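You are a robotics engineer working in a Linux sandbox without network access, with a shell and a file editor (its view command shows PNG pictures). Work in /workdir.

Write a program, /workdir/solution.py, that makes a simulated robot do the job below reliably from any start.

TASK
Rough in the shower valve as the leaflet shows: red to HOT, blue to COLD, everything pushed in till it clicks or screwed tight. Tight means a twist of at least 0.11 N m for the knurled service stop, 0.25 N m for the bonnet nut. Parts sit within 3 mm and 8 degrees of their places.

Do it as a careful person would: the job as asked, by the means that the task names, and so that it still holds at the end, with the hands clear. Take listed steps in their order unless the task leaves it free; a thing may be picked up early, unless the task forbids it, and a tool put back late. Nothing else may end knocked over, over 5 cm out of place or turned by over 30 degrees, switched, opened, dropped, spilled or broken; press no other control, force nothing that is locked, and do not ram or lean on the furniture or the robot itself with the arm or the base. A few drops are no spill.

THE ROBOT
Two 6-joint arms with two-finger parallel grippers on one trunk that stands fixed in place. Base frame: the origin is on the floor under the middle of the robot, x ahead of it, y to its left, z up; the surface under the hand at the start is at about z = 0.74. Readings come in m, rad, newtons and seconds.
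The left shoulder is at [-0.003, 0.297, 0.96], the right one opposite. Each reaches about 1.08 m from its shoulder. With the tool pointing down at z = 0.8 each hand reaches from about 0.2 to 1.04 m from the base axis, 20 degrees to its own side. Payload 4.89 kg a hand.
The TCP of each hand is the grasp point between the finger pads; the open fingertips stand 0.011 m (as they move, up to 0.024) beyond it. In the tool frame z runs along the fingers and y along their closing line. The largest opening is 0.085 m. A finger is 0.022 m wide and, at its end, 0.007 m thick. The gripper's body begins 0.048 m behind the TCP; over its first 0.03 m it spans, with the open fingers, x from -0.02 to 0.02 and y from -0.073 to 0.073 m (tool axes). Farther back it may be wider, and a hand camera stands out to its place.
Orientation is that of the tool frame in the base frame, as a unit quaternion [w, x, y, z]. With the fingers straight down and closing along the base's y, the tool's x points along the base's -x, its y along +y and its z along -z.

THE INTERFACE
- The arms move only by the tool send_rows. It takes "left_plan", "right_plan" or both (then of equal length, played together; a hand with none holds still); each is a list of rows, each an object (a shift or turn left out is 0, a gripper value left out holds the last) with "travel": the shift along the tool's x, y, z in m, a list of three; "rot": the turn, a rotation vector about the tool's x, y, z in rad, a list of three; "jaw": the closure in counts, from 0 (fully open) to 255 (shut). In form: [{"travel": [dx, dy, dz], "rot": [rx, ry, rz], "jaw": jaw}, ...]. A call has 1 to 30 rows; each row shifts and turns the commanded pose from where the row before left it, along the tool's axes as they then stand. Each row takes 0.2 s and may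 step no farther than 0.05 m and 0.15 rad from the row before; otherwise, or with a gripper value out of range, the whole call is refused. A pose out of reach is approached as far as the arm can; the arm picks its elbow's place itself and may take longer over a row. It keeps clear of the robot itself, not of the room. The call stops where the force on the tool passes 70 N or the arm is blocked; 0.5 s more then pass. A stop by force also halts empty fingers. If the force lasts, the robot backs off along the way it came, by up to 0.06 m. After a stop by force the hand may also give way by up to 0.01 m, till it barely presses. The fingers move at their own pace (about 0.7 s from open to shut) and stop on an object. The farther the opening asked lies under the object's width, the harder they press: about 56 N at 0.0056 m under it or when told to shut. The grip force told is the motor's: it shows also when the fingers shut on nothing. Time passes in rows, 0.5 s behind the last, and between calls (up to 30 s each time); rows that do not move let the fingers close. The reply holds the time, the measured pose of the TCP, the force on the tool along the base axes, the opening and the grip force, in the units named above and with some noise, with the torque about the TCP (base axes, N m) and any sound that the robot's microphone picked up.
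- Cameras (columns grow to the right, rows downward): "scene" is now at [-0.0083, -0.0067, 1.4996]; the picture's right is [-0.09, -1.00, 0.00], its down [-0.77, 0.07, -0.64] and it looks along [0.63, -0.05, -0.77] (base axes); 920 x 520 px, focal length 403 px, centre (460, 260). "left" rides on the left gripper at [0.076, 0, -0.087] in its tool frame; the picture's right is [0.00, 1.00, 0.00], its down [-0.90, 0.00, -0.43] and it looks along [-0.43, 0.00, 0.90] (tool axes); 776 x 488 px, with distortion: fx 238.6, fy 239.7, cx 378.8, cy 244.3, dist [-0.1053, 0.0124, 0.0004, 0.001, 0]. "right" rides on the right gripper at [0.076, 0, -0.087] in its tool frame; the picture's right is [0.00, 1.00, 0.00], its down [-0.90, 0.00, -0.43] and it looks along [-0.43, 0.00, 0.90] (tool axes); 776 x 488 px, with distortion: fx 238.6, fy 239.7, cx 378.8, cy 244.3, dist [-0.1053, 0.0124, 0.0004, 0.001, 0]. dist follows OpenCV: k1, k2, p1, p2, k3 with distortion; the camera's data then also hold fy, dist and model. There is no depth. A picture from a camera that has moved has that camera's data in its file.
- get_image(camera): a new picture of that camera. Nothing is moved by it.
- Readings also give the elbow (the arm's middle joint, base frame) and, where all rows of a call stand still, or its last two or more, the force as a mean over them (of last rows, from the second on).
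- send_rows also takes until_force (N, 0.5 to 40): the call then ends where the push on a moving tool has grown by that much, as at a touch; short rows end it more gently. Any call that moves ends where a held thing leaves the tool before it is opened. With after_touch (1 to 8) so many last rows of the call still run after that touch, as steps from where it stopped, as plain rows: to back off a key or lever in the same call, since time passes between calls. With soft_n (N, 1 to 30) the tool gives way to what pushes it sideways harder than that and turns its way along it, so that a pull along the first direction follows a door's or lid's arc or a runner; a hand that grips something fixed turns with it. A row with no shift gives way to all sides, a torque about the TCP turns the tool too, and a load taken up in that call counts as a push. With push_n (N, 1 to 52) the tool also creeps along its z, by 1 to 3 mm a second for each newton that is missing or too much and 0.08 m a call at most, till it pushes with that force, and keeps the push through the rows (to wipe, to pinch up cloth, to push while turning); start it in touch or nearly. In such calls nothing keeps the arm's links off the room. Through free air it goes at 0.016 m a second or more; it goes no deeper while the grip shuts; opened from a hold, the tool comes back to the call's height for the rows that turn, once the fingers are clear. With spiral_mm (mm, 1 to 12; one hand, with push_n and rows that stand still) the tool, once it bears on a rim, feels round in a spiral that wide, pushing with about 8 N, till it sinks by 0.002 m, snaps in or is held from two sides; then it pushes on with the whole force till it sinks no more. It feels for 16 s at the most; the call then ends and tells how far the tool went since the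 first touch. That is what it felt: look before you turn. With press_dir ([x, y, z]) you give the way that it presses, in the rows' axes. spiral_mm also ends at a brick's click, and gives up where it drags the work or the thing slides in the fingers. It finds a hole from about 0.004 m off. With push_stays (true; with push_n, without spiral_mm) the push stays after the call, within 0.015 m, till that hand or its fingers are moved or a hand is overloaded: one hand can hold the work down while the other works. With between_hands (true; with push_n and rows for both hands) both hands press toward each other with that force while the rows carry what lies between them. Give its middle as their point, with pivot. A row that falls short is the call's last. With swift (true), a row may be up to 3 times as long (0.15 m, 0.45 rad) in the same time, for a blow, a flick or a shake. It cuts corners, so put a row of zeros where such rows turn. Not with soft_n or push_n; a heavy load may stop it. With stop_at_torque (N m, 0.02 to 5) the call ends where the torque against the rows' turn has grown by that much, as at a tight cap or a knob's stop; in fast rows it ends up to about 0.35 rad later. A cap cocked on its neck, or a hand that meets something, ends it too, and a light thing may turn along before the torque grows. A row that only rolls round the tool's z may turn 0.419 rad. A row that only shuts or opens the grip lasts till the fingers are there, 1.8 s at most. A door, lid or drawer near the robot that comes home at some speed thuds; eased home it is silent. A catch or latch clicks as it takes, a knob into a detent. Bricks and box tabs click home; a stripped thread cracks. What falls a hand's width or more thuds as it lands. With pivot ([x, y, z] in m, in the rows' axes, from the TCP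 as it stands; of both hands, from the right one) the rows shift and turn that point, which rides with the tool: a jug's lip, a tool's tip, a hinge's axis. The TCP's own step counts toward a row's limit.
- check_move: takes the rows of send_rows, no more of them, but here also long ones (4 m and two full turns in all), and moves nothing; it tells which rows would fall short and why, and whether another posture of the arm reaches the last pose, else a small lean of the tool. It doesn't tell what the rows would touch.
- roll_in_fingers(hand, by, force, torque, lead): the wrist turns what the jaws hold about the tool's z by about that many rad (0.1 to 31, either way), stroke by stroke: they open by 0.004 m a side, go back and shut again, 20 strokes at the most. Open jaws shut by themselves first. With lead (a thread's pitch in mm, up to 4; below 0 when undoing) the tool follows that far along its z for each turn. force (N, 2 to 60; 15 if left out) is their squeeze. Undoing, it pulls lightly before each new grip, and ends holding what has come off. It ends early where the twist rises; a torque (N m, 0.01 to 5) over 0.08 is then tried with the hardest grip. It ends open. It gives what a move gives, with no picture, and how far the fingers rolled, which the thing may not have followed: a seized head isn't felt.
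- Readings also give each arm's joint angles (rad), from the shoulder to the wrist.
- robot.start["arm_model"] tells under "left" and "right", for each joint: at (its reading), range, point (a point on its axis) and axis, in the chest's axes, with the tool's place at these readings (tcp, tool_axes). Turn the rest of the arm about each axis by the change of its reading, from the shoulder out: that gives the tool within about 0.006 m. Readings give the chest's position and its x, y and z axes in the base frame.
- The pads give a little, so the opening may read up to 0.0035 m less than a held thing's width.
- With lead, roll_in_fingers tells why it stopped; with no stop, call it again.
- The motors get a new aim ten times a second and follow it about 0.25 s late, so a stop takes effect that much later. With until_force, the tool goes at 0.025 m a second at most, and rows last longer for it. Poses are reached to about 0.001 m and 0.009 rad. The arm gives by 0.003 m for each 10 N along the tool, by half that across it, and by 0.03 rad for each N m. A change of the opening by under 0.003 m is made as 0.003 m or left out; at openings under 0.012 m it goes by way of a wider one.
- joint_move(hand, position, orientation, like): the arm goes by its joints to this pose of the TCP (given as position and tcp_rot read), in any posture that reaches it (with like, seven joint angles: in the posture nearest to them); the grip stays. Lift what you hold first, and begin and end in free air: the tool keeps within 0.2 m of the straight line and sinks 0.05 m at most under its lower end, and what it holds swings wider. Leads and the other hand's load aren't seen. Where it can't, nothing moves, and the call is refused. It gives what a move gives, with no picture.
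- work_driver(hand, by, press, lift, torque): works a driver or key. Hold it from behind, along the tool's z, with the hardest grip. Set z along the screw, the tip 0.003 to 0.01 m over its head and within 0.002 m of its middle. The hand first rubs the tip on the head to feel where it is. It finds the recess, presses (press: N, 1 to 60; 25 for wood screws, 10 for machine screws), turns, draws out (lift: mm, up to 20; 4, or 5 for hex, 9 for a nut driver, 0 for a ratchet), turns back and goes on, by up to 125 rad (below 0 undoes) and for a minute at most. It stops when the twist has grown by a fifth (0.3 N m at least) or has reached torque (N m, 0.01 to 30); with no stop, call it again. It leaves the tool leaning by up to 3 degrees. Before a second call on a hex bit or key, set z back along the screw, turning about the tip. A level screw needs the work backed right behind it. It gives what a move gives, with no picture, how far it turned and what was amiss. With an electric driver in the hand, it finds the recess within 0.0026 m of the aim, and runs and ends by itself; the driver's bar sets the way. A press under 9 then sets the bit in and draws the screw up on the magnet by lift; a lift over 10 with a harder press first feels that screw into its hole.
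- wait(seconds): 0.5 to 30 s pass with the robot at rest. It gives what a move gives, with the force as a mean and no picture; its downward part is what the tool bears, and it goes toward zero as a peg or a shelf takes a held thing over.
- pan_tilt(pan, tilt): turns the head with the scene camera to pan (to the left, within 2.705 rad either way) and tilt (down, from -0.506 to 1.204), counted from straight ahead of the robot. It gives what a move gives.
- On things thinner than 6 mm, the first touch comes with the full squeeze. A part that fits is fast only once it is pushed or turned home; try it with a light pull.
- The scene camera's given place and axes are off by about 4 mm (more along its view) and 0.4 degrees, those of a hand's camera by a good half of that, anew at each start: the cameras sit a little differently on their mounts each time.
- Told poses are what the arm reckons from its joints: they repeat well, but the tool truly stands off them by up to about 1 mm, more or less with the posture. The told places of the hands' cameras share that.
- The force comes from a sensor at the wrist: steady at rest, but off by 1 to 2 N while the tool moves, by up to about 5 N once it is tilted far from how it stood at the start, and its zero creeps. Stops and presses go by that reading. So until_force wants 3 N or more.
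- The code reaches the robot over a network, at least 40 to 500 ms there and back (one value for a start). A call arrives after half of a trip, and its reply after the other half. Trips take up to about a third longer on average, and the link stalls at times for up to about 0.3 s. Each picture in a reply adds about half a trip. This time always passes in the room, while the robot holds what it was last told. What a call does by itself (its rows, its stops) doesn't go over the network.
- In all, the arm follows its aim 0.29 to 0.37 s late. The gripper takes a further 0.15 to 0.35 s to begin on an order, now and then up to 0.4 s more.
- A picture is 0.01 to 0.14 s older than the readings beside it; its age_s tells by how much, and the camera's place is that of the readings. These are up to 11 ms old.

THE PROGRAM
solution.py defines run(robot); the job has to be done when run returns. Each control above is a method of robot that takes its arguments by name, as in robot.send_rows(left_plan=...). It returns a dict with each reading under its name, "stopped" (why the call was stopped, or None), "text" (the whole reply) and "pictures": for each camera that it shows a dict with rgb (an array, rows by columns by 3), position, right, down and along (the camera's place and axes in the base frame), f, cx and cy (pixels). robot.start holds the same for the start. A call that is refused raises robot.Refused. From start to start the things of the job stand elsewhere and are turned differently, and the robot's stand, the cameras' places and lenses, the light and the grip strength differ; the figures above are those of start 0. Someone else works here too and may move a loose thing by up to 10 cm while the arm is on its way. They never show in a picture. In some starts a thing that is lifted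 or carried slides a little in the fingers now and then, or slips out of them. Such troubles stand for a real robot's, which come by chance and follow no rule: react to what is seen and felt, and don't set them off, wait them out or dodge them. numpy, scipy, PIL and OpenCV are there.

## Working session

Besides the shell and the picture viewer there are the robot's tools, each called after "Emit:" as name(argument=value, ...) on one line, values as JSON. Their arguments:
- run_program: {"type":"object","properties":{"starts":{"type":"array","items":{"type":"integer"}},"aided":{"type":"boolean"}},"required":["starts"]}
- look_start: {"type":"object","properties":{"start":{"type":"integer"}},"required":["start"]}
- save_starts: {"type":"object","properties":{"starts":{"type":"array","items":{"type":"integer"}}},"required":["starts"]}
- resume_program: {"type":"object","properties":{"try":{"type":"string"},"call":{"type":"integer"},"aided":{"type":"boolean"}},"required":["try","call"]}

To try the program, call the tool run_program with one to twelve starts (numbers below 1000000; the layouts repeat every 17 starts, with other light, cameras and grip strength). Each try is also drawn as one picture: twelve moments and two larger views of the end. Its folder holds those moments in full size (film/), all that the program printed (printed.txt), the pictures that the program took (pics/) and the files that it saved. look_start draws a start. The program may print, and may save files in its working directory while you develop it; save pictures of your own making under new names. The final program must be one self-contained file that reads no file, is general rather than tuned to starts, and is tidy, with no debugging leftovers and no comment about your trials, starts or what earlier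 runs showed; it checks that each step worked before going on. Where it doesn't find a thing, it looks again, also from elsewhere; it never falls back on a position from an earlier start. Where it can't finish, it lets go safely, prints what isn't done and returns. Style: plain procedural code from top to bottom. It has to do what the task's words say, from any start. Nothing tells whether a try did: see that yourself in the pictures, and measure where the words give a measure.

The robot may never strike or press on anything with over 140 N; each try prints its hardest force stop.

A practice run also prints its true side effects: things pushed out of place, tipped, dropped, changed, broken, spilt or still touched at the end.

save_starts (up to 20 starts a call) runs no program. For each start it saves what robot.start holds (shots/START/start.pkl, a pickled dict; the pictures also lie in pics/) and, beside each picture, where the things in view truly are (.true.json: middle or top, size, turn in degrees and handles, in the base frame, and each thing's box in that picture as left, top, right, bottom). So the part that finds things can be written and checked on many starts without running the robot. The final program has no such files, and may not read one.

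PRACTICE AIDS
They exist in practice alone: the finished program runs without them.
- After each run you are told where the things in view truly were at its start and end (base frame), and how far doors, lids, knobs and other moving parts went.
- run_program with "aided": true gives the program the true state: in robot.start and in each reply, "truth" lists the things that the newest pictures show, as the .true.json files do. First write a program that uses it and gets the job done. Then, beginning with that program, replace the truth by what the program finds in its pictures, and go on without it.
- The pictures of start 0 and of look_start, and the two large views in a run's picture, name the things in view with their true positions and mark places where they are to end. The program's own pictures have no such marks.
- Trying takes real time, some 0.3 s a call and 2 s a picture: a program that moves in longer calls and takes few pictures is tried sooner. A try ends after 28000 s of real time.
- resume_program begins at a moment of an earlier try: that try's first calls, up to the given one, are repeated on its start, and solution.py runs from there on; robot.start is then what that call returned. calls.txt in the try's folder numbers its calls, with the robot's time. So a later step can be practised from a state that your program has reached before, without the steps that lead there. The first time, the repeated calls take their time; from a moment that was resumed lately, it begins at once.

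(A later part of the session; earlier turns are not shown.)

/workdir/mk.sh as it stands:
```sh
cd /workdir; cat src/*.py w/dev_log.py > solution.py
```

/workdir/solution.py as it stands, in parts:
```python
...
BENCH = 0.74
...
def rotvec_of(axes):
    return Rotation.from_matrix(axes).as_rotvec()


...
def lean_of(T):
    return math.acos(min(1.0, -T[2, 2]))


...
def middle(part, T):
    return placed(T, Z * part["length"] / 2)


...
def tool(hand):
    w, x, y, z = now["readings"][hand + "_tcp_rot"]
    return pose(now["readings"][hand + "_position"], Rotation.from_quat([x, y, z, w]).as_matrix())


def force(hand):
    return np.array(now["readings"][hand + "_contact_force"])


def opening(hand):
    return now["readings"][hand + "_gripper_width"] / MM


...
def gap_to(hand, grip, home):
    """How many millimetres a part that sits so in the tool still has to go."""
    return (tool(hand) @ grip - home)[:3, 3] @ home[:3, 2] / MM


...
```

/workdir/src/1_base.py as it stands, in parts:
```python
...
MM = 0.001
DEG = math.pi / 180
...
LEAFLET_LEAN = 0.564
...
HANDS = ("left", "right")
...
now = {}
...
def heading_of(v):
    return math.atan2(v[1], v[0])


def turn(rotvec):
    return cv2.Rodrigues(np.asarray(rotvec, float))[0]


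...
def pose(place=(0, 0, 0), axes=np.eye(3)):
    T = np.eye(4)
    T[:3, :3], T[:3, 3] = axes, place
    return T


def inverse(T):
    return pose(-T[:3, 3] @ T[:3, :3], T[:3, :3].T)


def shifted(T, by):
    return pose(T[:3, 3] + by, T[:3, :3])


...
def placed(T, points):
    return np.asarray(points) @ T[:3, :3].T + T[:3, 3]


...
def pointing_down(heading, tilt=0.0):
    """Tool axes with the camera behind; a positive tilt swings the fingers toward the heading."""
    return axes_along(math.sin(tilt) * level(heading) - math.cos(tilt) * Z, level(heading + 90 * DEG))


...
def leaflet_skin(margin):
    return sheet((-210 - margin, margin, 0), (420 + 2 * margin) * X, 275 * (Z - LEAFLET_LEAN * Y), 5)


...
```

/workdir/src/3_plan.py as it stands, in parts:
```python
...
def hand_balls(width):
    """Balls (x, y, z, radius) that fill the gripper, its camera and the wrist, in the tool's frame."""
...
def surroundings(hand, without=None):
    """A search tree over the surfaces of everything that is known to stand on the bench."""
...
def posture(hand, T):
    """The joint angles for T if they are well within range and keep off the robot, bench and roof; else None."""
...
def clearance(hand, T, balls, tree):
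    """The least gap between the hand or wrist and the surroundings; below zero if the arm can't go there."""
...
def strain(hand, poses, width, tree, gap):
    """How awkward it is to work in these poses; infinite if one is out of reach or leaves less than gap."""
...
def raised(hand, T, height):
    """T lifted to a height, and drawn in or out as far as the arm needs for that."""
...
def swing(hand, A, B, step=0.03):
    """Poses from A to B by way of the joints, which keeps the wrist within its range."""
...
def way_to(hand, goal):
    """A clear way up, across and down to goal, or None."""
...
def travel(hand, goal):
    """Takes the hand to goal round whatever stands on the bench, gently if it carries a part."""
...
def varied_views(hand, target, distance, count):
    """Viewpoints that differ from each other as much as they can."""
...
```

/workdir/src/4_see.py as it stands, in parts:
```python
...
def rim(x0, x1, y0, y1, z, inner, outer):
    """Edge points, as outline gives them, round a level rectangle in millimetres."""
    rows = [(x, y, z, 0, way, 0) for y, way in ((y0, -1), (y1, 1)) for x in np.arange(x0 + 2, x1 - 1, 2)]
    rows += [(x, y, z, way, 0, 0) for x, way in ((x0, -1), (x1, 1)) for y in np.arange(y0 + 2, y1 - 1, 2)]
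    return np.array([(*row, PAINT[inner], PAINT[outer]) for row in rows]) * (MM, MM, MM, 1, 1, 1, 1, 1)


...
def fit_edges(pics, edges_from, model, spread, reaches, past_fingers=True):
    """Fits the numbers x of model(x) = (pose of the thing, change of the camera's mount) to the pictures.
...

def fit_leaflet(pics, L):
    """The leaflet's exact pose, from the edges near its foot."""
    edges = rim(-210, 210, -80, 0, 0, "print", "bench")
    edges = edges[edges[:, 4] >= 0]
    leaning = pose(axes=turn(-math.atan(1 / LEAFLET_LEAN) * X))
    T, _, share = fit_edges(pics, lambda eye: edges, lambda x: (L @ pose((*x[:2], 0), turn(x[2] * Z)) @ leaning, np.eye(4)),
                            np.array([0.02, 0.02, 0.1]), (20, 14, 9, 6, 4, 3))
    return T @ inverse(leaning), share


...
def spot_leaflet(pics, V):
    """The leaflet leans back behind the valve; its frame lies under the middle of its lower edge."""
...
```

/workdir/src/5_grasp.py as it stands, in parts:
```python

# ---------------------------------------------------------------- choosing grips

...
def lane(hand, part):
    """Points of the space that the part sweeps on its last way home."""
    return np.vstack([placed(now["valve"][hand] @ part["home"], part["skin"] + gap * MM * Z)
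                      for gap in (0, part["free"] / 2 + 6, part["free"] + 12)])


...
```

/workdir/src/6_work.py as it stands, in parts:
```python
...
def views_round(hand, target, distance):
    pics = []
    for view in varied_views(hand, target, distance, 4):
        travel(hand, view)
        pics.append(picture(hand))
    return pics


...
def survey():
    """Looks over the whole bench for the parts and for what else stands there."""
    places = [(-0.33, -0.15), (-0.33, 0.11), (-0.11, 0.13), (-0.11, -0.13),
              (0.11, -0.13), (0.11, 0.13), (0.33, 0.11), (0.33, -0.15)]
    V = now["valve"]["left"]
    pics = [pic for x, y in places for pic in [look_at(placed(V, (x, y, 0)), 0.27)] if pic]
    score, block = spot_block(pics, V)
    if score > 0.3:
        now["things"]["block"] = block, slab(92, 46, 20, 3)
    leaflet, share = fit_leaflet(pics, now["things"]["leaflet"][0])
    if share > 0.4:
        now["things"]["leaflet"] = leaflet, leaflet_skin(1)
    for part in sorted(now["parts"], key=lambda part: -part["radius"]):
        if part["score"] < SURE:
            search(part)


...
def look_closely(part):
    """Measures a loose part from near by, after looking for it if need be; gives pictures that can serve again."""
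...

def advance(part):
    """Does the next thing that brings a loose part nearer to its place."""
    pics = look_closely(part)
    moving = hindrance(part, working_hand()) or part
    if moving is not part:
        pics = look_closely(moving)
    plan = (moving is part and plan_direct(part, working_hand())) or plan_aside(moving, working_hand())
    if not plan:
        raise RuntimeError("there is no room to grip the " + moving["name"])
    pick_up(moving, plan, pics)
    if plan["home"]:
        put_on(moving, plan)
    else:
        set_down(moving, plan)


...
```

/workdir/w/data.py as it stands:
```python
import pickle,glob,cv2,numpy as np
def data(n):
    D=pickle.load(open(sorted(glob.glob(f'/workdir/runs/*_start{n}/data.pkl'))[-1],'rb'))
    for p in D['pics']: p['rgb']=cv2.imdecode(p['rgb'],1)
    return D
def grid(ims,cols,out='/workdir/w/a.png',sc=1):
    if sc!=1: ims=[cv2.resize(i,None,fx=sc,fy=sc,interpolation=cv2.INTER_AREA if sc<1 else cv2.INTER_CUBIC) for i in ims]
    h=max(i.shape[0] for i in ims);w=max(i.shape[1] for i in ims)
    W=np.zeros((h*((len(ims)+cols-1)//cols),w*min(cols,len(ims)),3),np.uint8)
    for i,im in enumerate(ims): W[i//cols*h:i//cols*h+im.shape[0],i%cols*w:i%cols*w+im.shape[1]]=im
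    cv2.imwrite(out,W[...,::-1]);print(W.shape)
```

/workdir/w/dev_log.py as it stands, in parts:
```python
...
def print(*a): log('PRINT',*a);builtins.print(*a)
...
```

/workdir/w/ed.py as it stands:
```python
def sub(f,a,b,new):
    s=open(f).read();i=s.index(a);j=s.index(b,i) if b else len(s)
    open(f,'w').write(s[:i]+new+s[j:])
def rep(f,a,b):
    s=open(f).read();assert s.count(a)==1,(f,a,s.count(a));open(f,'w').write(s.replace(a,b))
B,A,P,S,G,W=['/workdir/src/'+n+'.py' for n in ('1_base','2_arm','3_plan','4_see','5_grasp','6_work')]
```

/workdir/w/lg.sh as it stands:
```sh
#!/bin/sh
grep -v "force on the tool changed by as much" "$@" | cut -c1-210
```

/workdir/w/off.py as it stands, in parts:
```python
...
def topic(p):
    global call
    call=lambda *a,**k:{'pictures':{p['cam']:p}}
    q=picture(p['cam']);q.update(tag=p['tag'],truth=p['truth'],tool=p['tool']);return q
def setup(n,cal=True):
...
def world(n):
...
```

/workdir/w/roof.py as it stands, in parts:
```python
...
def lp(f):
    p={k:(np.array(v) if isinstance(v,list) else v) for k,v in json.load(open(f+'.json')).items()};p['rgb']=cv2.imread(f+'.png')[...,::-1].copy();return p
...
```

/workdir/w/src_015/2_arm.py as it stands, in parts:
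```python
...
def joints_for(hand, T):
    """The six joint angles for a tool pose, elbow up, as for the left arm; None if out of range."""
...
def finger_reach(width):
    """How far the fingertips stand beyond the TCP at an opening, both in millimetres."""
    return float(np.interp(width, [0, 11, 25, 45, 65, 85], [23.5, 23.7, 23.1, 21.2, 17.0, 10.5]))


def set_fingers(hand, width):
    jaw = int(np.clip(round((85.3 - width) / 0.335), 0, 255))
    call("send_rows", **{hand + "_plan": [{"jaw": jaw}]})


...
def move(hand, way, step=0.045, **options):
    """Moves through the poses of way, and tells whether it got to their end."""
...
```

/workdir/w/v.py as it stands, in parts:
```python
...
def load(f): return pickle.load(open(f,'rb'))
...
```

View /workdir/w/a.png

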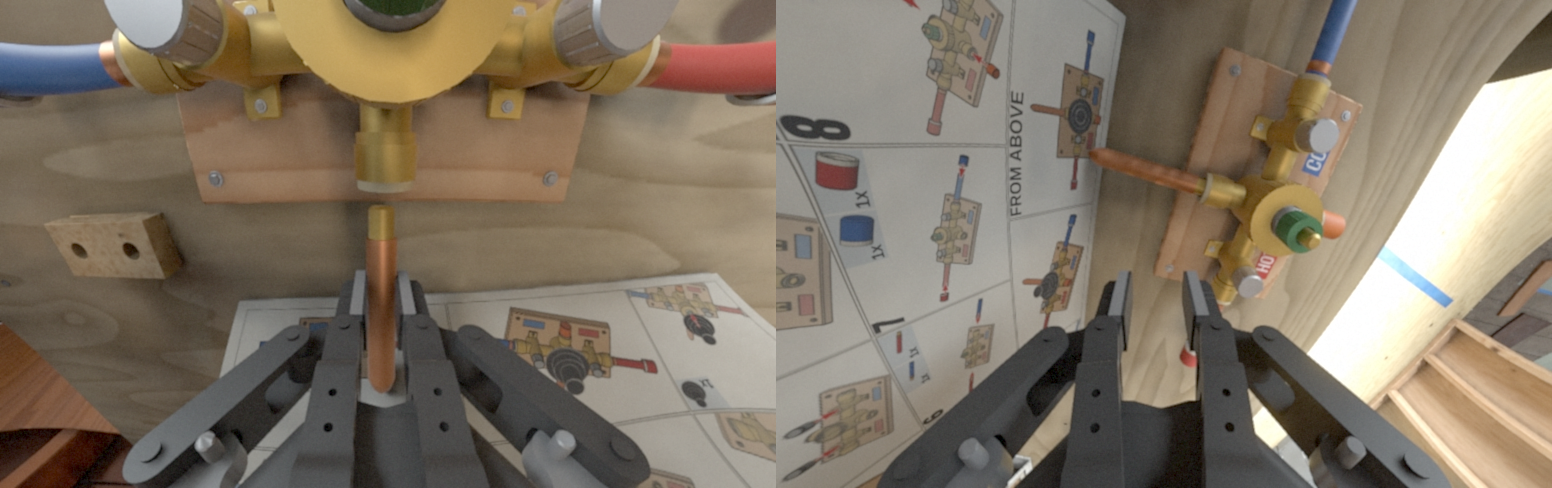

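```bash
cd /workdir/w && cat > t18.py <<'E'
from off import *
import off,json
from roof import lp
for n in range(17,33):
    D,pics=setup(n);V=D['V'];Lt=D['L']@pose((0,0.096,0))
    s=[p for p in pics if p['tag']=='survey']
    sc,L0=spot_leaflet(pics[:1],V)
    L,share=fit_leaflet(s,L0)
    f=lambda L:((inverse(Lt)@L)[:2,3]/MM,round(heading_of((inverse(Lt)@L)[:,0])/DEG,1))
    print(n,round(sc,2),*f(L0),'->',*f(L),round(share,2),len(s))
    if n==27:
        for k in ('417','426','449'):
            p=lp('../runs/016_start27/pics/%s_right'%k);p.update(cam='right',tag='',truth=0,tool=0)
            q=topic(p)
            L,share=max((fit_leaflet([q],Lt@pose((0,-d,0))) for d in (0,0.02,0.04)),key=lambda r:r[1]);print('  later',k,*f(L),round(share,2))
E
timeout 550 python t18.py
```

```text
17 0.88 [-11.8859   9.4507] 2.0 -> [ 1.9601 -1.5046] -0.3 0.64 5
18 0.91 [-11.8602   4.6291] 3.0 -> [ 0.107  -0.3192] 0.4 0.43 5
19 0.93 [-7.1989  6.1966] 1.0 -> [ 1.5324 -1.1833] 0.5 0.57 5
20 0.43 [-31.2632 -13.9292] -5.0 -> [-56.4682  -2.7158] 0.4 0.52 6
21 0.92 [-16.3747  10.8305] 2.0 -> [2.81   0.0228] 0.4 0.73 6
22 0.9 [-14.99     2.0747] 1.0 -> [ 1.4719 -2.7925] -0.0 0.71 6
23 0.94 [-17.3141   9.1149] 1.0 -> [ 2.3395 -1.9362] 0.3 0.62 6
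24 0.92 [-11.3895  14.2714] 3.0 -> [ 1.2668 -0.4077] 0.2 0.47 6
25 0.92 [-5.5398  0.8379] 3.0 -> [ 3.3214 -2.7391] 0.1 0.7 6
26 0.95 [-15.2897  21.0111] 1.0 -> [-0.379  -0.2066] 0.1 0.49 6
27 0.83 [1.0502 2.2839] -0.0 -> [-3.74  -0.178] -0.3 0.5 6
  later 417 [ -4.8061 -28.4741] 1.9 0.18
  later 426 [  3.5827 -32.7809] 4.6 0.81
  later 449 [ -8.0179 -31.4049] 4.4 0.95
28 0.93 [-11.5966   5.4724] 2.0 -> [-0.8922 -2.6176] -0.2 0.61 6
29 0.95 [ 0.8155 -3.1927] 2.0 -> [18.9151 -1.9088] -0.2 0.73 6
30 0.96 [-9.6528 17.4098] -0.0 -> [ 0.3814 -1.7366] -0.1 0.85 6
31 0.95 [-11.3526  14.8968] -0.0 -> [ 2.5142 -3.7678] -0.8 0.62 6
32 0.9 [-11.603    8.1106] 3.0 -> [-7.0294 -1.2521] -0.1 0.67 6
```

```bash
cd /workdir/w && cat > t19.py <<'E'
from off import *
import off,json
from roof import lp
D,pics=setup(27);V=D['V'];Lt=D['L']@pose((0,0.096,0))
f=lambda L:(((inverse(Lt)@L)[:2,3]/MM).round(),round(heading_of((inverse(Lt)@L)[:,0])/DEG,1))
for k in sorted(glob.glob('../runs/016_start27/pics/*t.png'))[14:]:
    p=lp(k[:-4]);p.update(cam=k[:-4].split('_')[-1],tag='',truth=0,tool=0)
    q=topic(p)
    L,share=max((fit_leaflet([q],Lt@pose((0,-d,0))) for d in (0,0.03)),key=lambda r:r[1])
    if share>0.6: print(k[-13:],*f(L),round(share,2))
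E
timeout 550 python t19.py
```

```text
051_right.png [-1.  1.] -0.2 1.0
059_right.png [ 3. -4.] -0.0 1.0
062_right.png [ 1. -4.] 0.2 0.96
066_right.png [ 2. -2.] -0.0 0.63
070_right.png [-0. -1.] 0.2 0.99
074_right.png [-0. -7.] 0.0 0.75
106_right.png [-0. -2.] -0.2 1.0
144_right.png [ 6. -2.] -0.2 1.0
174_right.png [-0. -1.] -0.2 0.86
201_right.png [ 5. -2.] -0.2 0.98
/223_left.png [ 0. -4.] 0.3 1.0
/227_left.png [  2. -13.] 3.3 0.63
/234_left.png [-0. -3.] 0.3 0.78
/242_left.png [-0. -1.] 0.0 0.85
/259_left.png [ 2. -2.] -0.0 0.93
/279_left.png [ 0. -1.] 0.0 0.99
/282_left.png [ 2. -2.] 0.4 0.91
/285_left.png [ 5. -1.] 0.1 1.0
/291_left.png [24. -3.] 0.4 1.0
/302_left.png [ 5. -1.] 0.1 1.0
/305_left.png [ 3. -5.] -1.2 0.93
/310_left.png [1. 0.] -0.2 0.96
/326_left.png [ 3. -4.] -0.7 0.95
/333_left.png [ 3. -7.] -1.7 0.78
/342_left.png [ 2. -0.] 0.0 1.0
/366_left.png [2. 0.] 0.1 0.98
/368_left.png [ 4. -1.] 0.1 0.98
/371_left.png [ 6. -3.] 0.4 0.99
/377_left.png [ 6. -5.] 0.5 0.99
/387_left.png [ 5. -2.] 0.1 1.0
/393_left.png [0. 0.] 0.6 1.0
/399_left.png [ 14. -11.] 0.5 1.0
/409_left.png [ 7. -2.] 0.2 1.0
426_right.png [  3. -33.] 4.6 0.81
449_right.png [ -8. -31.] 4.5 0.95
451_right.png [ -8. -32.] 4.6 0.84
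453_right.png [ -8. -31.] 4.4 0.94
455_right.png [ -8. -32.] 4.6 0.84
459_right.png [ -8. -32.] 4.6 0.84
461_right.png [ -8. -32.] 4.3 0.94
463_right.png [ -8. -32.] 4.6 0.84
```

```bash
cd /workdir
python - <<'E'
exec(open('w/ed.py').read())
rep(W,'''def advance(part):
    """Does the next thing that brings a loose part nearer to its place."""
    pics = look_closely(part)
''','''def nudge_leaflet(part):
    """If the leaflet stands in the part's way home, eases its nearer end back, so that it swings about the other."""
    L = now["things"]["leaflet"][0]
    x, y, z = placed(inverse(L), lane("left", part)).T
    depth = np.where(abs(x) < 0.225, -y - LEAFLET_LEAN * z, -1)
    if depth.max() < -2 * MM:
        return False
    x = x[depth.argmax()]
    side, angle = np.sign(x), (depth.max() + 6 * MM) / (abs(x) + 0.21)
    moved = L @ pose(-0.21 * side * X, turn(-side * angle * Z)) @ pose(0.21 * side * X)
    touch = placed(L, (0.17 * side, 0.015 - 0.028 * LEAFLET_LEAN, 0.028))
    corner = np.array([-11, 0, finger_reach(0)]) * MM
    starts = [pose(touch, pointing_down(heading_of(-L[:3, 1]), tilt * DEG)) @ pose(-corner) for tilt in (0, 20)]
    cost, hand, start = min(((strain(hand, [T], 0, surroundings(hand), 2 * MM), hand, T) for hand in HANDS for T in starts),
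                            key=lambda option: option[0])
    if cost == math.inf or np.linalg.norm(moved[:3, 3] - now.setdefault("leaflet place", L[:3, 3])) > 0.046:
        raise RuntimeError("the leaflet is in the way")
    set_fingers(hand, 0)
    travel(hand, start)
    gave_way = move(hand, [shifted(start, -(0.015 + 0.38 * angle) * L[:3, 1])], 4 * MM, until_force=12)
    move(hand, [start], 0.01)
    if not gave_way:
        raise RuntimeError("the leaflet does not give way")
    now["things"]["leaflet"] = moved, leaflet_skin(12)
    set_fingers(hand, 40)
    measure_leaflet(views_round(hand, placed(moved, x * X), 0.22))
    return True


def advance(part):
    """Does the next thing that brings a loose part nearer to its place."""
    if nudge_leaflet(part):
        return
    pics = look_closely(part)
''')
rep(W,'''    leaflet, share = fit_leaflet(pics, now["things"]["leaflet"][0])
    if share > 0.4:
        now["things"]["leaflet"] = leaflet, leaflet_skin(1)
''','''    measure_leaflet(pics)
''')
sub(S,"def fit_leaflet","# ------",'''def measure_leaflet(pics):
    """Refines the leaflet's pose by the edges near its foot."""
    L = now["things"]["leaflet"][0]
    edges = rim(-210, 210, -80, 0, 0, "print", "bench")
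    edges = edges[edges[:, 4] >= 0]
    leaning = pose(axes=turn(-math.atan(1 / LEAFLET_LEAN) * X))
    T, _, share = fit_edges(pics, lambda eye: edges, lambda x: (L @ pose((*x[:2], 0), turn(x[2] * Z)) @ leaning, np.eye(4)),
                            np.array([0.02, 0.02, 0.1]), (20, 14, 9, 6, 4, 3))
    if share > 0.35:
        now["things"]["leaflet"] = T @ inverse(leaning), leaflet_skin(2)


''')
E
grep -c press_end runs/016*/log.txt; grep -h "heard" runs/016*/log.txt | sed 's/^#[0-9]* *//' | sort | uniq -c | sort -rn | head
```

```text
runs/016_start19/log.txt:4
runs/016_start20/log.txt:4
runs/016_start21/log.txt:4
runs/016_start22/log.txt:5
runs/016_start23/log.txt:4
runs/016_start24/log.txt:1
runs/016_start26/log.txt:0
runs/016_start27/log.txt:4
runs/016_start28/log.txt:4
runs/016_start29/log.txt:4
runs/016_start32/log.txt:4
runs/016_start33/log.txt:4
     77 send_rows heard: snap
      1 send_rows the left tool went since the first touch: [0.0115, 0.012, -0.0023] | heard: snap | stopped in row 3 (left hand): it sank and bears again, or is held from two sides; the commanded pose is now the measured one
      1 send_rows heard: thud | stopped in row 4 (left hand): the held thing left the tool; the commanded pose is now the measured one
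```

```bash
cd /workdir && grep -n "^#38[0-9]" runs/016_start27/log.txt | cut -c1-260; grep -h "changed by as much" runs/016*/log.txt | sed 's/.*as much as \([0-9]*\).*/\1/' | sort -n | uniq -c | tr '\n' ';'; grep -B6 -A8 "went since the first" runs/016_start22/log.txt | cut -c1-200
```

```text
113:#381 pick_up right home cost 0.2 lean 0 w 15.3/15.2 F 53
114:#384 measure_held mid [ 1.1 -0.4 -3.5] rot [ -0.  -11.9  -0. ] tip [-0.4 -8.2  0.1] 0.74 true (array([ 1.3, -0.6, -3.4]), 76)
115:#387     send_rows stopped in row 6 (right hand): the force on the tool changed by as much as was asked; the commanded pose now lies on the row's line, as far along as the tool got
116:#388     send_rows the right tool went since the first touch: [-0.0058, 0.0071, 0.0073] | stopped in row 3 (right hand): it sank and bears again, or is held from two sides; the commanded pose is now the measured one
    189 ;#283 shows_at red supply tail 0.84 (array([-0.5, -0. , -0.6]), 90, 135.0)
#283 do_step DONE red supply tail 944 cpu 121
#285 look_closely blue supply tail left 0.87 [ 551.8 -275.2  747.7] 0
#293 pick_up left home cost 0.1 lean 0 w 15.5/15.2 F 45
#295 measure_held mid [0.3 0.2 1.6] rot [-0.  -0.2 -0.1] tip [-0.2 -1.4  0.3] 0.83 true (array([ 1.2, -0.2,  1.6]), 91)
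#297     send_rows stopped in row 6 (left hand): the force on the tool changed by as much as was asked; the commanded pose now lies on the row's line, as far along as the tool got
#298     send_rows the left tool went since the first touch: [0.0115, 0.012, -0.0023] | heard: snap | stopped in row 3 (left hand): it sank and bears again, or is held from two sides; the commanded po
#300 push 12 gap -1.1 F [1.3 0.  5.1]
#304 shows_at blue supply tail 0.78 (array([-0. , -0. ,  0.5]), 90, -45.0)
#304 do_step DONE blue supply tail 989 cpu 128
#306 look_closely blue test cap left 0.92 [ 568.5 -148.8  752.1] 0
#315 PRINT blue test cap: it is not in the fingers as it should be
#319 search blue test cap 0.85
#321 look_closely blue test cap left 0.88 [553.7 -59.2 752.1] 0
#328 pick_up left home cost 0.1 lean 0 w 24.3/24.8 F 44
--
#362 shows_at red test cap 0.88 (array([-0.7, -0. , -0.1]), 90, 135.0)
#362 do_step DONE red test cap 1106 cpu 145
#364 look_closely blanking plug left 0.96 [614.9 -57.1 751.7] 0
#372 pick_up left home cost 0.0 lean 0 w 23.5/22.8 F 44
#374 measure_held mid [0.4 0.  2.5] rot [-0.   1.  -0.1] tip [-0.  -2.9  0.4] 0.72 true (array([-0.4, -0.6,  2.7]), 90)
#378     send_rows stopped in row 6 (left hand): the force on the tool changed by as much as was asked; the commanded pose now lies on the row's line, as far along as the tool got
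#379     send_rows the left tool went since the first touch: [0.0025, -0.0031, 0.0024] | stopped in row 3 (left hand): it sank and bears again, or is held from two sides; the commanded pose is now the
#383     send_rows heard: snap
#384 push 27 gap 0.3 F [-1.9 -0.8  4.9]
#388 shows_at blanking plug 0.89 (array([ 0.6, -0. ,  0.2]), 89, -134.0)
#388 do_step DONE blanking plug 1155 cpu 148
#392 look_closely copper riser right 0.92 [ 718.1 -437.2  748.6] 0
#400 pick_up right home cost 0.1 lean 0 w 15.3/15.2 F 44
#402 measure_held mid [-0.1  0.1  1.1] rot [ 0.   1.1 -0. ] tip [0.  0.  0.1] 0.82 true (array([-0.3, -0.2,  1.6]), 90)
#405     send_rows stopped in row 11 (right hand): the force on the tool changed by as much as was asked; the commanded pose now lies on the row's line, as far along as the tool got
```

```bash
cd /workdir && cat > w/dev_log.py <<'E'

import pickle,time,builtins,traceback
np.set_printoptions(suppress=True,precision=1,linewidth=200)
DEV=dict(n=0,truth=None,held=[],exam=[],last={},busy=set())
def log(*a):
    with open('log.txt','a') as f: builtins.print('#%d'%DEV['n'],*a,file=f)
def print(*a): log('PRINT',*a);builtins.print(*a)
def _uv(c): return (placed(inverse(now['valve']['left']),c)/MM).round() if now['valve'] else c
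_call=call
def call(control,**a):
    DEV['n']+=1
    r=_call(control,**a)
    if control=='get_image':
        DEV['truth']=r.get('truth');DEV['raw']=r['pictures'][a['camera']]
        for t in DEV['truth'] or []:
            c=np.array(t['centre']);old=DEV['last'].setdefault(t['name'],[])
            if all(np.linalg.norm(c-o)>0.0025 for o in old):
                if len(old)>('stop' in t['name']) and not any(b in t['name'] for b in DEV['busy']): log('MOVED',t['name'],_uv(old[-1]),'->',_uv(c),t.get('tilt'),t['yaw'])
                old.append(c)
    odd=[l for l in r['text'].splitlines() if not l.startswith(('left_','right_','time_s','chest','head pan')) and 'joints allow' not in l and l.strip()]
    if odd and control!='get_image': log('   ',control,' | '.join(odd)[:300])
    return r
_picture=picture
def picture(c):
    p=_picture(c);p['truth']=DEV['truth'];return p
def _wrap(name,show):
    f=globals()[name]
    def g(*a,**k):
        r=f(*a,**k)
        s=show(r,*a,**k)
        if s is not None: log(name,*s)
        return r
    globals()[name]=g
def _tn(part): return part['name'] if part['kind']!='stop' else 'stop'
def _truth(part,near,truth=None):
    ts=[t for t in truth or DEV['truth'] or [] if _tn(part) in t['name']]
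    return min(ts,key=lambda t:np.linalg.norm(t['centre']-near)) if ts else None
def _held(r,hand):
    part,grip=now['held'][hand];g=r[0];W=tool(hand);t=_truth(part,W[:3,3])
    DEV['held'].append(dict(raw=dict(DEV['raw'],rgb=cv2.imencode('.png',DEV['raw']['rgb'])[1]),name=part['name'],grip=grip,tool=W,hand=hand,truth=t,mount=now['mount'][hand],V=now['valve'][hand],w=opening(hand),n=DEV['n']))
    return 'mid',(middle(part,g)-middle(part,grip))/MM,'rot',round(rotvec_of(g[:3,:3]@grip[:3,:3].T)[1]/DEG,1),round(r[1],2),'true',*(((placed(inverse(W),t['centre'])-middle(part,grip))/MM,t.get('tilt')) if t else ())
def _there(r,pic,part,T):
    t=_truth(part,middle(part,T));return part['name'],r and round(float(r),2),*((placed(inverse(T),t['centre'])/MM-Z*part['length']/2/MM,t.get('tilt'),t['yaw']) if t else ())
def _state(): return dict(valve=now['valve'],mount=now['mount'],things={k:v[0] for k,v in now['things'].items()},parts=[{k:p[k] for k in('pose','score','tumbled','on_valve','done')} for p in now['parts']])
def _exam(r,pics,part,place):
    t=_truth(part,place,[t for p in pics for t in p['truth'] or []])
    pickle.dump(dict(_state(),name=part['name'],place=place,truth=t,found=r,pics=[dict(p,rgb=cv2.imencode('.png',p['rgb'].astype(np.uint8))[1]) for p in pics]),open('exam%03d.pkl'%DEV['n'],'wb'))
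    return part['name'],'at',_uv(place),'%.2f %.2f'%now['last fit'],*((_uv(middle(part,r)),round(math.acos(np.clip(r[2,2],-1,1))/DEG)) if r is not None else ('none',)),'true',*((_uv(t['centre']),t.get('tilt')) if t else ())
_wrap('measure_held',_held);_wrap('shows_at',_there);_wrap('measure_anyhow',_exam)
for _n in('spot_valve','spot_leaflet','spot_block'): _wrap(_n,lambda r,*a:(round(float(r[0]),2),r[1][:2,3]/MM,round(heading_of(r[1][:,0])/DEG)))
def _leaf(r,pics):
    L,sk=now['things']['leaflet'];t=[t for p in pics for t in p['truth'] or [] if 'leaf' in t['name']]
    D=t and inverse(pose([*t[0]['centre'][:2],BENCH],turn(Z*(t[0]['yaw']+180)*DEG))@pose((0,0.096,0)))@L
    return _uv(L[:3,3]),'margin',round(sk[0,1]/MM),*(('err',D[:2,3]/MM,round(heading_of(D[:,0])/DEG,1)) if t else ())
_wrap('measure_leaflet',_leaf)
_wrap('fit_valve',lambda r,*a:(r[0][:3,3]/MM,r[1][:3,3]/MM,round(r[2],2)))
_wrap('push',lambda r,hand,grip,home,idle,n,s:(round(r),'gap',round(gap_to(hand,grip,home),1),'F',(force(hand)-idle)@home[:3,:3]))
_wrap('press_end',lambda r,*a:(round(r,1),));_wrap('screw_down',lambda r,*a:(r,))
def _close(r,part):
    t=_truth(part,middle(part,part['pose']))
    return part['name'],round(part['score'],2),_uv(middle(part,part['pose'])),round(part['pose'][2,2],1),'T'*part['tumbled'],*(('err',(middle(part,part['pose'])-t['centre'])/MM) if t else ())
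_wrap('look_closely',_close)
_pick=pick_up
def pick_up(part,p,pics):
    DEV['busy']={_tn(part)}
    log('pick_up',p['hand'],'home' if p['home'] else 'ASIDE %s %.1f'%(_uv(middle(part,p['goal'])),p['goal'][2,2]),'cost %.1f lean %d/%d w %.1f+%d'%(p['cost'],lean_of(p['tool'])/DEG,lean_of(p['goal']@inverse(p['grip']))/DEG,p['shut'],p['open']-p['shut']))
    DEV['plan']=p
    _pick(part,p,pics)
_let=let_go
def let_go(hand,width):
    if traceback.extract_stack()[-2].name=='pick_up': log('  let go at',(inverse(DEV['plan']['tool'])@tool(hand))[:3,3]/MM,'w',opening(hand))
    _let(hand,width)
_wrap('search',lambda r,part:(part['name'],r))
_wrap('survey',lambda r:([round(float(p['score']),2) for p in now['parts']],))
_wrap('do_step',lambda r,part:('DONE',part['name'],round(now['readings']['time_s']),'cpu',round(time.process_time())))
_run=run
def run(robot):
    try: _run(robot)
    except Exception: log(traceback.format_exc());raise
    finally: pickle.dump(DEV['held'],open('held.pkl','wb'))
E
sh mk.sh && python -c "import solution" && python -m pyflakes solution.py 2>/dev/null | head
```

```text
(no output)
```

Emit:
run_program(starts=[27,24,26,17], aided=true)

```text
start 27: the program ran to its end; ended at 1394 s after 457 calls; force stops 0; side effects: none; picture: runs/019_start27/film.png
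truly, at the start (base frame, m): valve cartridge middle [0.617, 0.002, 0.78], turned 99.0 degrees; red supply tail middle [0.938, 0.03, 0.748], turned 155.0 degrees; red test cap middle [0.809, 0.092, 0.752], turned 145.0 degrees; knurled service stop middle [0.542, -0.057, 0.751], turned -60.0 degrees; blue supply tail middle [0.542, -0.141, 0.748], turned -51.0 degrees; blue test cap middle [0.451, -0.178, 0.752], turned -59.0 degrees; knurled service stop middle [0.618, -0.08, 0.751], turned 84.0 degrees; copper riser middle [0.745, -0.395, 0.748], turned 64.0 degrees; blanking plug middle [0.595, -0.235, 0.752], turned -165.0 degrees; bonnet nut middle [1.042, 0.173, 0.748], turned -104.0 degrees; limit ring middle [0.61, -0.155, 0.748], turned 79.0 degrees; plaster guard middle [0.906, 0.245, 0.768], turned -159.0 degrees; drilled block middle [0.668, -0.3, 0.75], turned -135.0 degrees
truly, at the end (base frame, m): red supply tail middle [0.837, 0.01, 0.782], turned 135.0 degrees; red test cap middle [0.872, 0.045, 0.782], turned 135.0 degrees; knurled service stop middle [0.781, -0.046, 0.809], turned 153.0 degrees; blue supply tail middle [0.641, -0.187, 0.782], turned -45.0 degrees; blue test cap middle [0.606, -0.221, 0.782], turned -45.0 degrees; knurled service stop middle [0.697, -0.131, 0.809], turned -88.0 degrees; copper riser middle [0.807, -0.157, 0.782], turned 45.0 degrees; blanking plug middle [0.696, -0.046, 0.782], turned -135.0 degrees; plaster guard middle [0.739, -0.088, 0.839], turned 175.0 degrees; drilled block middle [0.668, -0.3, 0.75], turned -135.0 degrees
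The valve is roughed in.

start 24: the program ran to its end; ended at 1292 s after 456 calls; force stops 0; side effects: none; picture: runs/019_start24/film.png
truly, at the start (base frame, m): valve cartridge middle [0.683, 0.289, 0.78], turned 131.0 degrees; red supply tail middle [0.715, 0.228, 0.748], turned 148.0 degrees; red test cap middle [0.834, 0.378, 0.752], turned 166.0 degrees; knurled service stop middle [0.59, -0.014, 0.751], turned 125.0 degrees; blue supply tail middle [0.486, -0.024, 0.748], turned -36.0 degrees; blue test cap middle [0.549, -0.036, 0.752], turned -62.0 degrees; knurled service stop middle [0.658, -0.184, 0.751], turned 156.0 degrees; copper riser middle [0.576, -0.249, 0.748], turned 72.0 degrees; blanking plug middle [0.535, 0.077, 0.752], turned -129.0 degrees; bonnet nut middle [0.6, 0.189, 0.748], turned -27.0 degrees; limit ring middle [0.866, 0.107, 0.748], turned -95.0 degrees; plaster guard middle [0.831, 0.201, 0.768], turned -23.0 degrees; drilled block middle [0.633, -0.124, 0.75], turned -135.0 degrees
truly, at the end (base frame, m): red supply tail middle [0.802, 0.187, 0.782], turned 135.0 degrees; red test cap middle [0.837, 0.222, 0.782], turned 135.0 degrees; knurled service stop middle [0.746, 0.131, 0.809], turned 151.0 degrees; blue supply tail middle [0.605, -0.01, 0.782], turned -45.0 degrees; blue test cap middle [0.57, -0.045, 0.782], turned -45.0 degrees; knurled service stop middle [0.661, 0.046, 0.809], turned 88.0 degrees; copper riser middle [0.772, 0.02, 0.782], turned 45.0 degrees; blanking plug middle [0.661, 0.131, 0.781], turned -135.0 degrees; plaster guard middle [0.704, 0.089, 0.839], turned -49.0 degrees
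service stop at COLD: it slipped out of the fingers
The valve is roughed in.

start 26: the program ran to its end; ended at 1221 s after 400 calls; force stops 0; side effects: none; picture: runs/019_start26/film.png
truly, at the start (base frame, m): valve cartridge middle [0.9, 0.362, 0.78], turned -102.0 degrees; red supply tail middle [0.748, 0.15, 0.748], turned 124.0 degrees; red test cap middle [0.887, 0.217, 0.752], turned 139.0 degrees; knurled service stop middle [0.734, -0.157, 0.751], turned 169.0 degrees; blue supply tail middle [0.503, -0.15, 0.748], turned -65.0 degrees; blue test cap middle [0.483, -0.063, 0.752], turned -43.0 degrees; knurled service stop middle [0.435, -0.23, 0.751], turned -68.0 degrees; copper riser middle [0.572, -0.288, 0.748], turned 47.0 degrees; blanking plug middle [0.631, -0.105, 0.752], turned -168.0 degrees; bonnet nut middle [0.888, 0.048, 0.748], turned -16.0 degrees; limit ring middle [0.604, -0.173, 0.748], turned -77.0 degrees; plaster guard middle [1.065, 0.094, 0.768], turned -88.0 degrees; drilled block middle [0.668, -0.23, 0.75], turned -135.0 degrees; leaflet middle [0.883, -0.272, 0.873], turned -134.0 degrees
truly, at the end (base frame, m): red supply tail middle [0.837, 0.081, 0.782], turned 135.0 degrees; red test cap middle [0.872, 0.116, 0.782], turned 135.0 degrees; knurled service stop middle [0.697, -0.06, 0.809], turned -166.0 degrees; blue supply tail middle [0.641, -0.116, 0.782], turned -45.0 degrees; blue test cap middle [0.606, -0.151, 0.782], turned -45.0 degrees; knurled service stop middle [0.781, 0.025, 0.809], turned 150.0 degrees; copper riser middle [0.807, -0.086, 0.782], turned 45.0 degrees; blanking plug middle [0.696, 0.025, 0.782], turned -135.0 degrees; plaster guard middle [0.739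, -0.018, 0.839], turned -103.0 degrees
The valve is roughed in.

start 17: the program ran to its end; ended at 381 s after 105 calls; force stops 0; side effects: none; picture: runs/019_start17/film.png
truly, at the start (base frame, m): valve cartridge middle [0.81, -0.219, 0.78], turned -3.0 degrees; red supply tail middle [0.709, 0.124, 0.748], turned 157.0 degrees; red test cap middle [0.756, 0.225, 0.752], turned 102.0 degrees; knurled service stop middle [0.379, -0.323, 0.751], turned -46.0 degrees; blue supply tail middle [0.538, -0.214, 0.748], turned -77.0 degrees; blue test cap middle [0.396, -0.219, 0.752], turned -21.0 degrees; knurled service stop middle [0.502, -0.314, 0.751], turned 16.0 degrees; copper riser middle [0.576, -0.4, 0.748], turned 45.0 degrees; blanking plug middle [0.413, -0.119, 0.752], turned -111.0 degrees; bonnet nut middle [0.631, 0.062, 0.748], turned -56.0 degrees; limit ring middle [0.487, -0.089, 0.748], turned -177.0 degrees; plaster guard middle [0.909, -0.064, 0.768], turned 120.0 degrees; drilled block middle [0.598, -0.3, 0.75], turned -135.0 degrees; leaflet middle [0.86, -0.393, 0.873], turned -139.0 degrees
truly, at the end (base frame, m): valve cartridge middle [0.81, -0.219, 0.78], turned -3.0 degrees; red supply tail middle [0.709, 0.124, 0.748], turned 157.0 degrees; red test cap middle [0.756, 0.225, 0.752], turned 102.0 degrees; knurled service stop middle [0.4, -0.371, 0.751], turned -137.0 degrees; blue supply tail middle [0.538, -0.214, 0.748], turned -77.0 degrees; blue test cap middle [0.396, -0.219, 0.752], turned -21.0 degrees; knurled service stop middle [0.626, -0.131, 0.809], turned 136.0 degrees; copper riser middle [0.576, -0.4, 0.748], turned 45.0 degrees; blanking plug middle [0.413, -0.119, 0.752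], turned -111.0 degrees; bonnet nut middle [0.631, 0.062, 0.748], turned -56.0 degrees; limit ring middle [0.487, -0.089, 0.748], turned -177.0 degrees; plaster guard middle [0.909, -0.064, 0.768], turned 120.0 degrees; drilled block middle [0.598, -0.3, 0.75], turned -135.0 degrees
service stop at HOT: the fingers missed it
service stop at HOT: no clear way for the left hand
service stop at HOT: no clear way for the left hand
service stop at HOT: no clear way for the left hand
service stop at HOT: no clear way for the left hand
service stop at HOT: no clear way for the left hand
service stop at HOT: no clear way for the left hand
service stop at HOT: no clear way for the left hand
Stopped: the service stop at HOT could not be fitted
Not done: service stop at HOT, valve cartridge, bonnet nut, limit ring, red supply tail, blue supply tail, blue test cap, red test cap, blanking plug, copper riser, plaster guard
```

```bash
cd /workdir && sh w/lg.sh runs/019_start17/log.txt | cut -c1-170| head -32; echo; sh w/lg.sh runs/019_start24/log.txt | head -28| cut -c1-170; echo; sh w/lg.sh runs/019_start27/log.txt | tail -19| cut -c1-170; grep -h "MOVED\|survey\|measure_leaflet" runs/019*/log.txt
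```

```text
#5 spot_valve 0.65 [668. -84.] 48
#8 spot_valve 0.83 [669.6 -88.2] 45
#8 spot_leaflet 0.87 [ 779.4 -318.9] 42
#8 spot_leaflet 0.67 [ 814.7 -317.1] 36
#16 spot_valve 0.76 [668.2 -86.7] 45
#16 fit_valve [667.8 -88.6 740.2] [-2.4 -0.9  5.1] 0.81
#27 spot_valve 0.7 [669.6 -88.2] 45
#27 fit_valve [668.1 -88.3 739.9] [-0.3 -1.  -0.9] 0.82
#42 MOVED louver slat [607. 122.  32.] -> [607.  75.  32.] 0 -135.0
#42 MOVED louver slat [607.  75.  32.] -> [608.  29.  32.] 0 -135.0
#45 MOVED thick frame rail [ 608. -109.   31.] -> [608. -63.  31.] 0 -135.0
#45 MOVED louver slat [608.  29.  32.] -> [607. -17.  32.] 0 -135.0
#45 spot_block 0.47 [ 597.3 -298.5] 45
#45 measure_leaflet [ -72. -257.   -0.] margin 2 err [ 0.2 -1.6] -0.4
#45 survey [0.88, 0.88, 0.7, 0.96, 0.89, 0.92, 0.64, 0.96, 0.93, 0.98, 0.96, 0.94]
#48 look_closely service stop at COLD 0.92 [-276.  -43.   10.] 0.0  err [-0.   0.3 -0.6]
#48 pick_up left home cost 2.2 lean 31/60 w 21.1+13
#60 measure_held mid [-0.6 -0.1  0.6] rot -1.1 0.56 true [-0.   0.3  0.6] 3
#67 shows_at service stop at COLD 0.89 [-0.5  0.6  4.3] 0 139.0
#71     roll_in_fingers fingers rolled: 18.5 | strokes: 7
#72     roll_in_fingers fingers rolled: 0.454 | strokes: 2 | stopped: the twist at the wrist rose to the torque asked for
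#74 screw_down True
#80 push 7 gap 0.2 F [ 0.3 -1.   5.3]
#81 press_end 0.2
#81 do_step DONE service stop at COLD 322 cpu 36
#83 look_closely service stop at HOT 0.92 [-371.   38.   10.] 0.0  err [-0.4 -0.5 -0.3]
#83 pick_up left home cost 1.4 lean 30/60 w 21.1+12
#91   let go at [ 0.4  0.2 -0.4] w 0.0
#93 PRINT service stop at HOT: the fingers missed it
#97 PRINT service stop at HOT: no clear way for the left hand
#98 PRINT service stop at HOT: no clear way for the left hand
#99 PRINT service stop at HOT: no clear way for the left hand

#5 spot_valve 0.77 [704.  96.] 48
#7 spot_valve 0.8 [705.8  89. ] 45
#7 spot_leaflet 0.91 [890.2 -11.1] 56
#7 spot_leaflet 0.45 [900.9 -14.1] 54
#15 spot_valve 0.71 [703.  89.] 45
#15 fit_valve [703.2  88.6 739.6] [-1.   1.5 -0.2] 0.84
#25 spot_valve 0.64 [703.  89.] 45
#25 fit_valve [703.   89.2 739.6] [-0.4 -0.6  2. ] 0.83
#46 MOVED louver slat [608. 119.  32.] -> [607.  73.  32.] 0 -135.0
#46 MOVED louver slat [607.  73.  32.] -> [608.  27.  32.] 0 -135.0
#51 MOVED thick frame rail [ 607. -111.   31.] -> [607. -65.  31.] 0 -135.0
#51 MOVED louver slat [608.  27.  32.] -> [607. -19.  32.] 0 -135.0
#51 spot_block 0.51 [ 631.4 -123.6] 45
#51 measure_leaflet [  75. -219.    0.] margin 2 err [ 1.3 -0.8] 0.2
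#63 measure_anyhow valve cartridge at [125. 157.  40.] 0.70 0.63 [126. 156.  40.] 0 true [128. 156.  40.] 0
#63 search valve cartridge True
#63 survey [0.94, 0.78, 1.0, 0.9, 0.97, 0.83, 0.81, 0.86, 0.94, 0.98, 0.98, 0.92]
#65 look_closely service stop at COLD 0.95 [-226. -160.   10.] 0.0  err [-1.   0.2 -0.9]
#65 pick_up right home cost 1.4 lean 30/60 w 21.1+13
#76     send_rows stopped in row 5 (right hand): the held thing left the tool; the commanded pose is now the measured one
#76 PRINT service stop at COLD: it slipped out of the fingers
#88 measure_anyhow service stop at COLD at [-197. -132.   20.] 0.93 0.88 [-195. -205.   12.] 90 true [-195. -206.   11.] 90
#88 search service stop at COLD True
#88 look_closely service stop at COLD 1 [-195. -205.   12.] 0.0 T err [-0.4  1.1  0.5]
#88 pick_up right home cost 1.3 lean 45/45 w 21.1+13
#98 measure_held mid [ 0.1 -0.1  1.1] rot 0.9 0.55 true [-0.5 -0.8  0.5] 0
#102     send_rows the right tool went since the first touch: [-0.0008, -0.0004, -0.0065] | stopped in row 3 (right hand): it sank and bears again, or is held from two si
#106 shows_at service stop at COLD 0.91 [0.2 0.8 4.9] 0 87.0

#387 look_closely copper riser 0.96 [-214. -221.    8.] 0.0  err [-0.   0.3 -0.3]
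#387 pick_up right home cost 0.0 lean 0/0 w 15.3+13
#398 measure_held mid [-0.1 -0.4  0.8] rot 0.7 0.79 true [ 0.1 -0.5  0.7] 90
#405     send_rows heard: snap
#406 push 29 gap 0.2 F [ 3.4 -0.4  5.9]
#410 shows_at copper riser 0.82 [-0.5 -0.1  0.5] 90 45.0
#410 do_step DONE copper riser 1264 cpu 102
#413 look_closely plaster guard 1.0 [353. 116.  29.] 1.0  err [-0.6 -0.1  0.4]
#413 pick_up left home cost 0.0 lean 0/0 w 37.5+13
#427 measure_held mid [ 0.2 -0.   0.9] rot -1.3 0.85 true [ 0.2 -1.  -0.1] 0
#439 push 33 gap -3.9 F [1.5 1.8 4.9]
#441 measure_held mid [ 0.3  0.1 -4.6] rot -0.7 0.84 true [ 0.3 -1.2 -5.6] 1
#443 measure_held mid [ 0.6 -0.  -0.3] rot -0.7 0.83 true [ 0.2 -1.2 -1. ] 2
#446     send_rows the left tool went since the first touch: [0.0004, -0.0005, 0.0002]
#450     send_rows heard: snap
#451 push 33 gap -0.8 F [ 0.9 -0.  12.8]
#455 shows_at plaster guard 0.89 [0.5 0.4 0.9] 0 175.0
#455 do_step DONE plaster guard 1382 cpu 106
#457 PRINT The valve is roughed in.
#42 MOVED louver slat [607. 122.  32.] -> [607.  75.  32.] 0 -135.0
#42 MOVED louver slat [607.  75.  32.] -> [608.  29.  32.] 0 -135.0
#45 MOVED thick frame rail [ 608. -109.   31.] -> [608. -63.  31.] 0 -135.0
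#45 MOVED louver slat [608.  29.  32.] -> [607. -17.  32.] 0 -135.0
#45 measure_leaflet [ -72. -257.   -0.] margin 2 err [ 0.2 -1.6] -0.4
#45 survey [0.88, 0.88, 0.7, 0.96, 0.89, 0.92, 0.64, 0.96, 0.93, 0.98, 0.96, 0.94]
#46 MOVED louver slat [608. 119.  32.] -> [607.  73.  32.] 0 -135.0
#46 MOVED louver slat [607.  73.  32.] -> [608.  27.  32.] 0 -135.0
#51 MOVED thick frame rail [ 607. -111.   31.] -> [607. -65.  31.] 0 -135.0
#51 MOVED louver slat [608.  27.  32.] -> [607. -19.  32.] 0 -135.0
#51 measure_leaflet [  75. -219.    0.] margin 2 err [ 1.3 -0.8] 0.2
#63 survey [0.94, 0.78, 1.0, 0.9, 0.97, 0.83, 0.81, 0.86, 0.94, 0.98, 0.98, 0.92]
#48 MOVED louver slat [608. 120.  32.] -> [608.  74.  32.] 0 -135.0
#48 MOVED louver slat [608.  74.  32.] -> [608.  29.  32.] 0 -135.0
#51 MOVED thick frame rail [ 608. -110.   31.] -> [608. -63.  31.] 0 -135.0
#51 measure_leaflet [ -80. -186.   -0.] margin 2 err [-0.3 -0.8] 0.1
#51 survey [0.91, 0.77, 0.86, 0.96, 0.81, 0.92, 0.84, 0.82, 0.95, 0.74, 0.94, 1.0]
#238 MOVED louver slat [608.  29.  32.] -> [608. -18.  32.] 0 -135.0
#47 MOVED louver slat [606.  71.  32.] -> [607. 118.  32.] 0 -135.0
#47 MOVED louver slat [607. 118.  32.] -> [606.  26.  32.] 0 -135.0
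#50 MOVED louver slat [606.  26.  32.] -> [606. -21.  32.] 0 -135.0
#50 MOVED thick frame rail [606. -66.  31.] -> [ 606. -113.   31.] 0 -135.0
#50 measure_leaflet [ 102. -113.    0.] margin 12 err [-1.1  0.1] 1.0
#50 survey [0.91, 0.9, 0.78, 0.94, 0.97, 0.96, 0.85, 0.78, 0.86, 0.97, 0.97, 0.99]
#378 MOVED leaflet [  99. -209.  133.] -> [ 107. -255.  133.] 0 -128.0
#384 measure_leaflet [  95. -161.    0.] margin 2 err [-1.4 -0.3] -0.5
```

```bash
cd /workdir && ls runs/019_start17/pics | tail -4; tail -14 runs/019_start17/calls.txt | tr '\n' ';'; cd w; cat > t20.py <<'E'
from off import *
import off,json
D,pics=world(17);V=now['valve']['left']
f=sorted(glob.glob('../runs/019_start17/pics/*left.json'))[-1];p=json.load(open(f));print(f)
E=pose(p['position'],np.column_stack([p['right'],p['down'],p['along']]))
q=pics[1];C=inverse(q['tool'])@q['told'];W=E@inverse(C);W[:3,:3]=Rotation.from_matrix(W[:3,:3]).as_matrix()
now['aim']['left']=W;print(W[:3,3],lean_of(W)/DEG,joints_for('left',W),posture('left',W))
pl=placed(V,(-0.371,0.038,0.01))
for p in now['parts']:
    if np.linalg.norm(middle(p,p['pose'])-pl)<0.02: p['pose']=None
tree=surroundings('left');b=hand_balls(33)
for g in varied_views('left',pl,0.17,4)+[pose(placed(V, (0, 0.03, 0.26)), pointing_down(0))]:
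    print(g[:3,3],round(lean_of(g)/DEG),joints_for('left',g),way_to('left',g) is not None)
    for h in (0.12,0.2,0.3):
        up=raised('left',W,BENCH+h);way=[up]+swing('left',up,raised('left',g,BENCH+h))
        print('   ',''.join('#' if posture('left',T) is None else 'x' if clearance('left',T,b,tree)<0.012 else '.' for T in way))
E
python t20.py
```

```text
112_left.json
112_left.png
122_left.json
122_left.png
92 346.3 s send_rows;93 348.1 s send_rows;94 352.4 s send_rows;95 356.0 s send_rows;96 356.1 s get_image;97 361.4 s send_rows;98 363.1 s send_rows;99 364.8 s send_rows;100 366.5 s send_rows;101 368.2 s send_rows;102 369.9 s send_rows;103 371.6 s send_rows;104 378.6 s send_rows;105 380.7 s send_rows;../runs/019_start17/pics/122_left.json
[ 0.42 -0.3   0.82] 0.4044810047286705 [0.93 0.9  1.09 2.   1.57 1.46] [0.93 0.9  1.09 2.   1.57 1.46]
[ 0.36 -0.33  0.84] 20 [ 0.92  0.89  1.07  1.92  1.22 -1.71] True
    ..............................
    ..............................
    ..............................
[ 0.38 -0.32  0.85] 35 [ 0.99  0.77  1.59  2.97  1.54 -0.05] True
    ...............
    ...............
    ...............
[ 0.42 -0.3   0.83] 0 [0.93 0.9  1.07 1.97 1.57 1.46] True
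    ..
    ..
    ..
[ 0.38 -0.25  0.81] 20 [0.87 0.71 1.64 2.61 1.35 2.47] True
    ...........
    ...........
    ...........
[ 0.65 -0.07  1.  ] 0 [0.52 0.67 1.04 1.7  1.57 0.52] True
    .............
    ............
    ............
```

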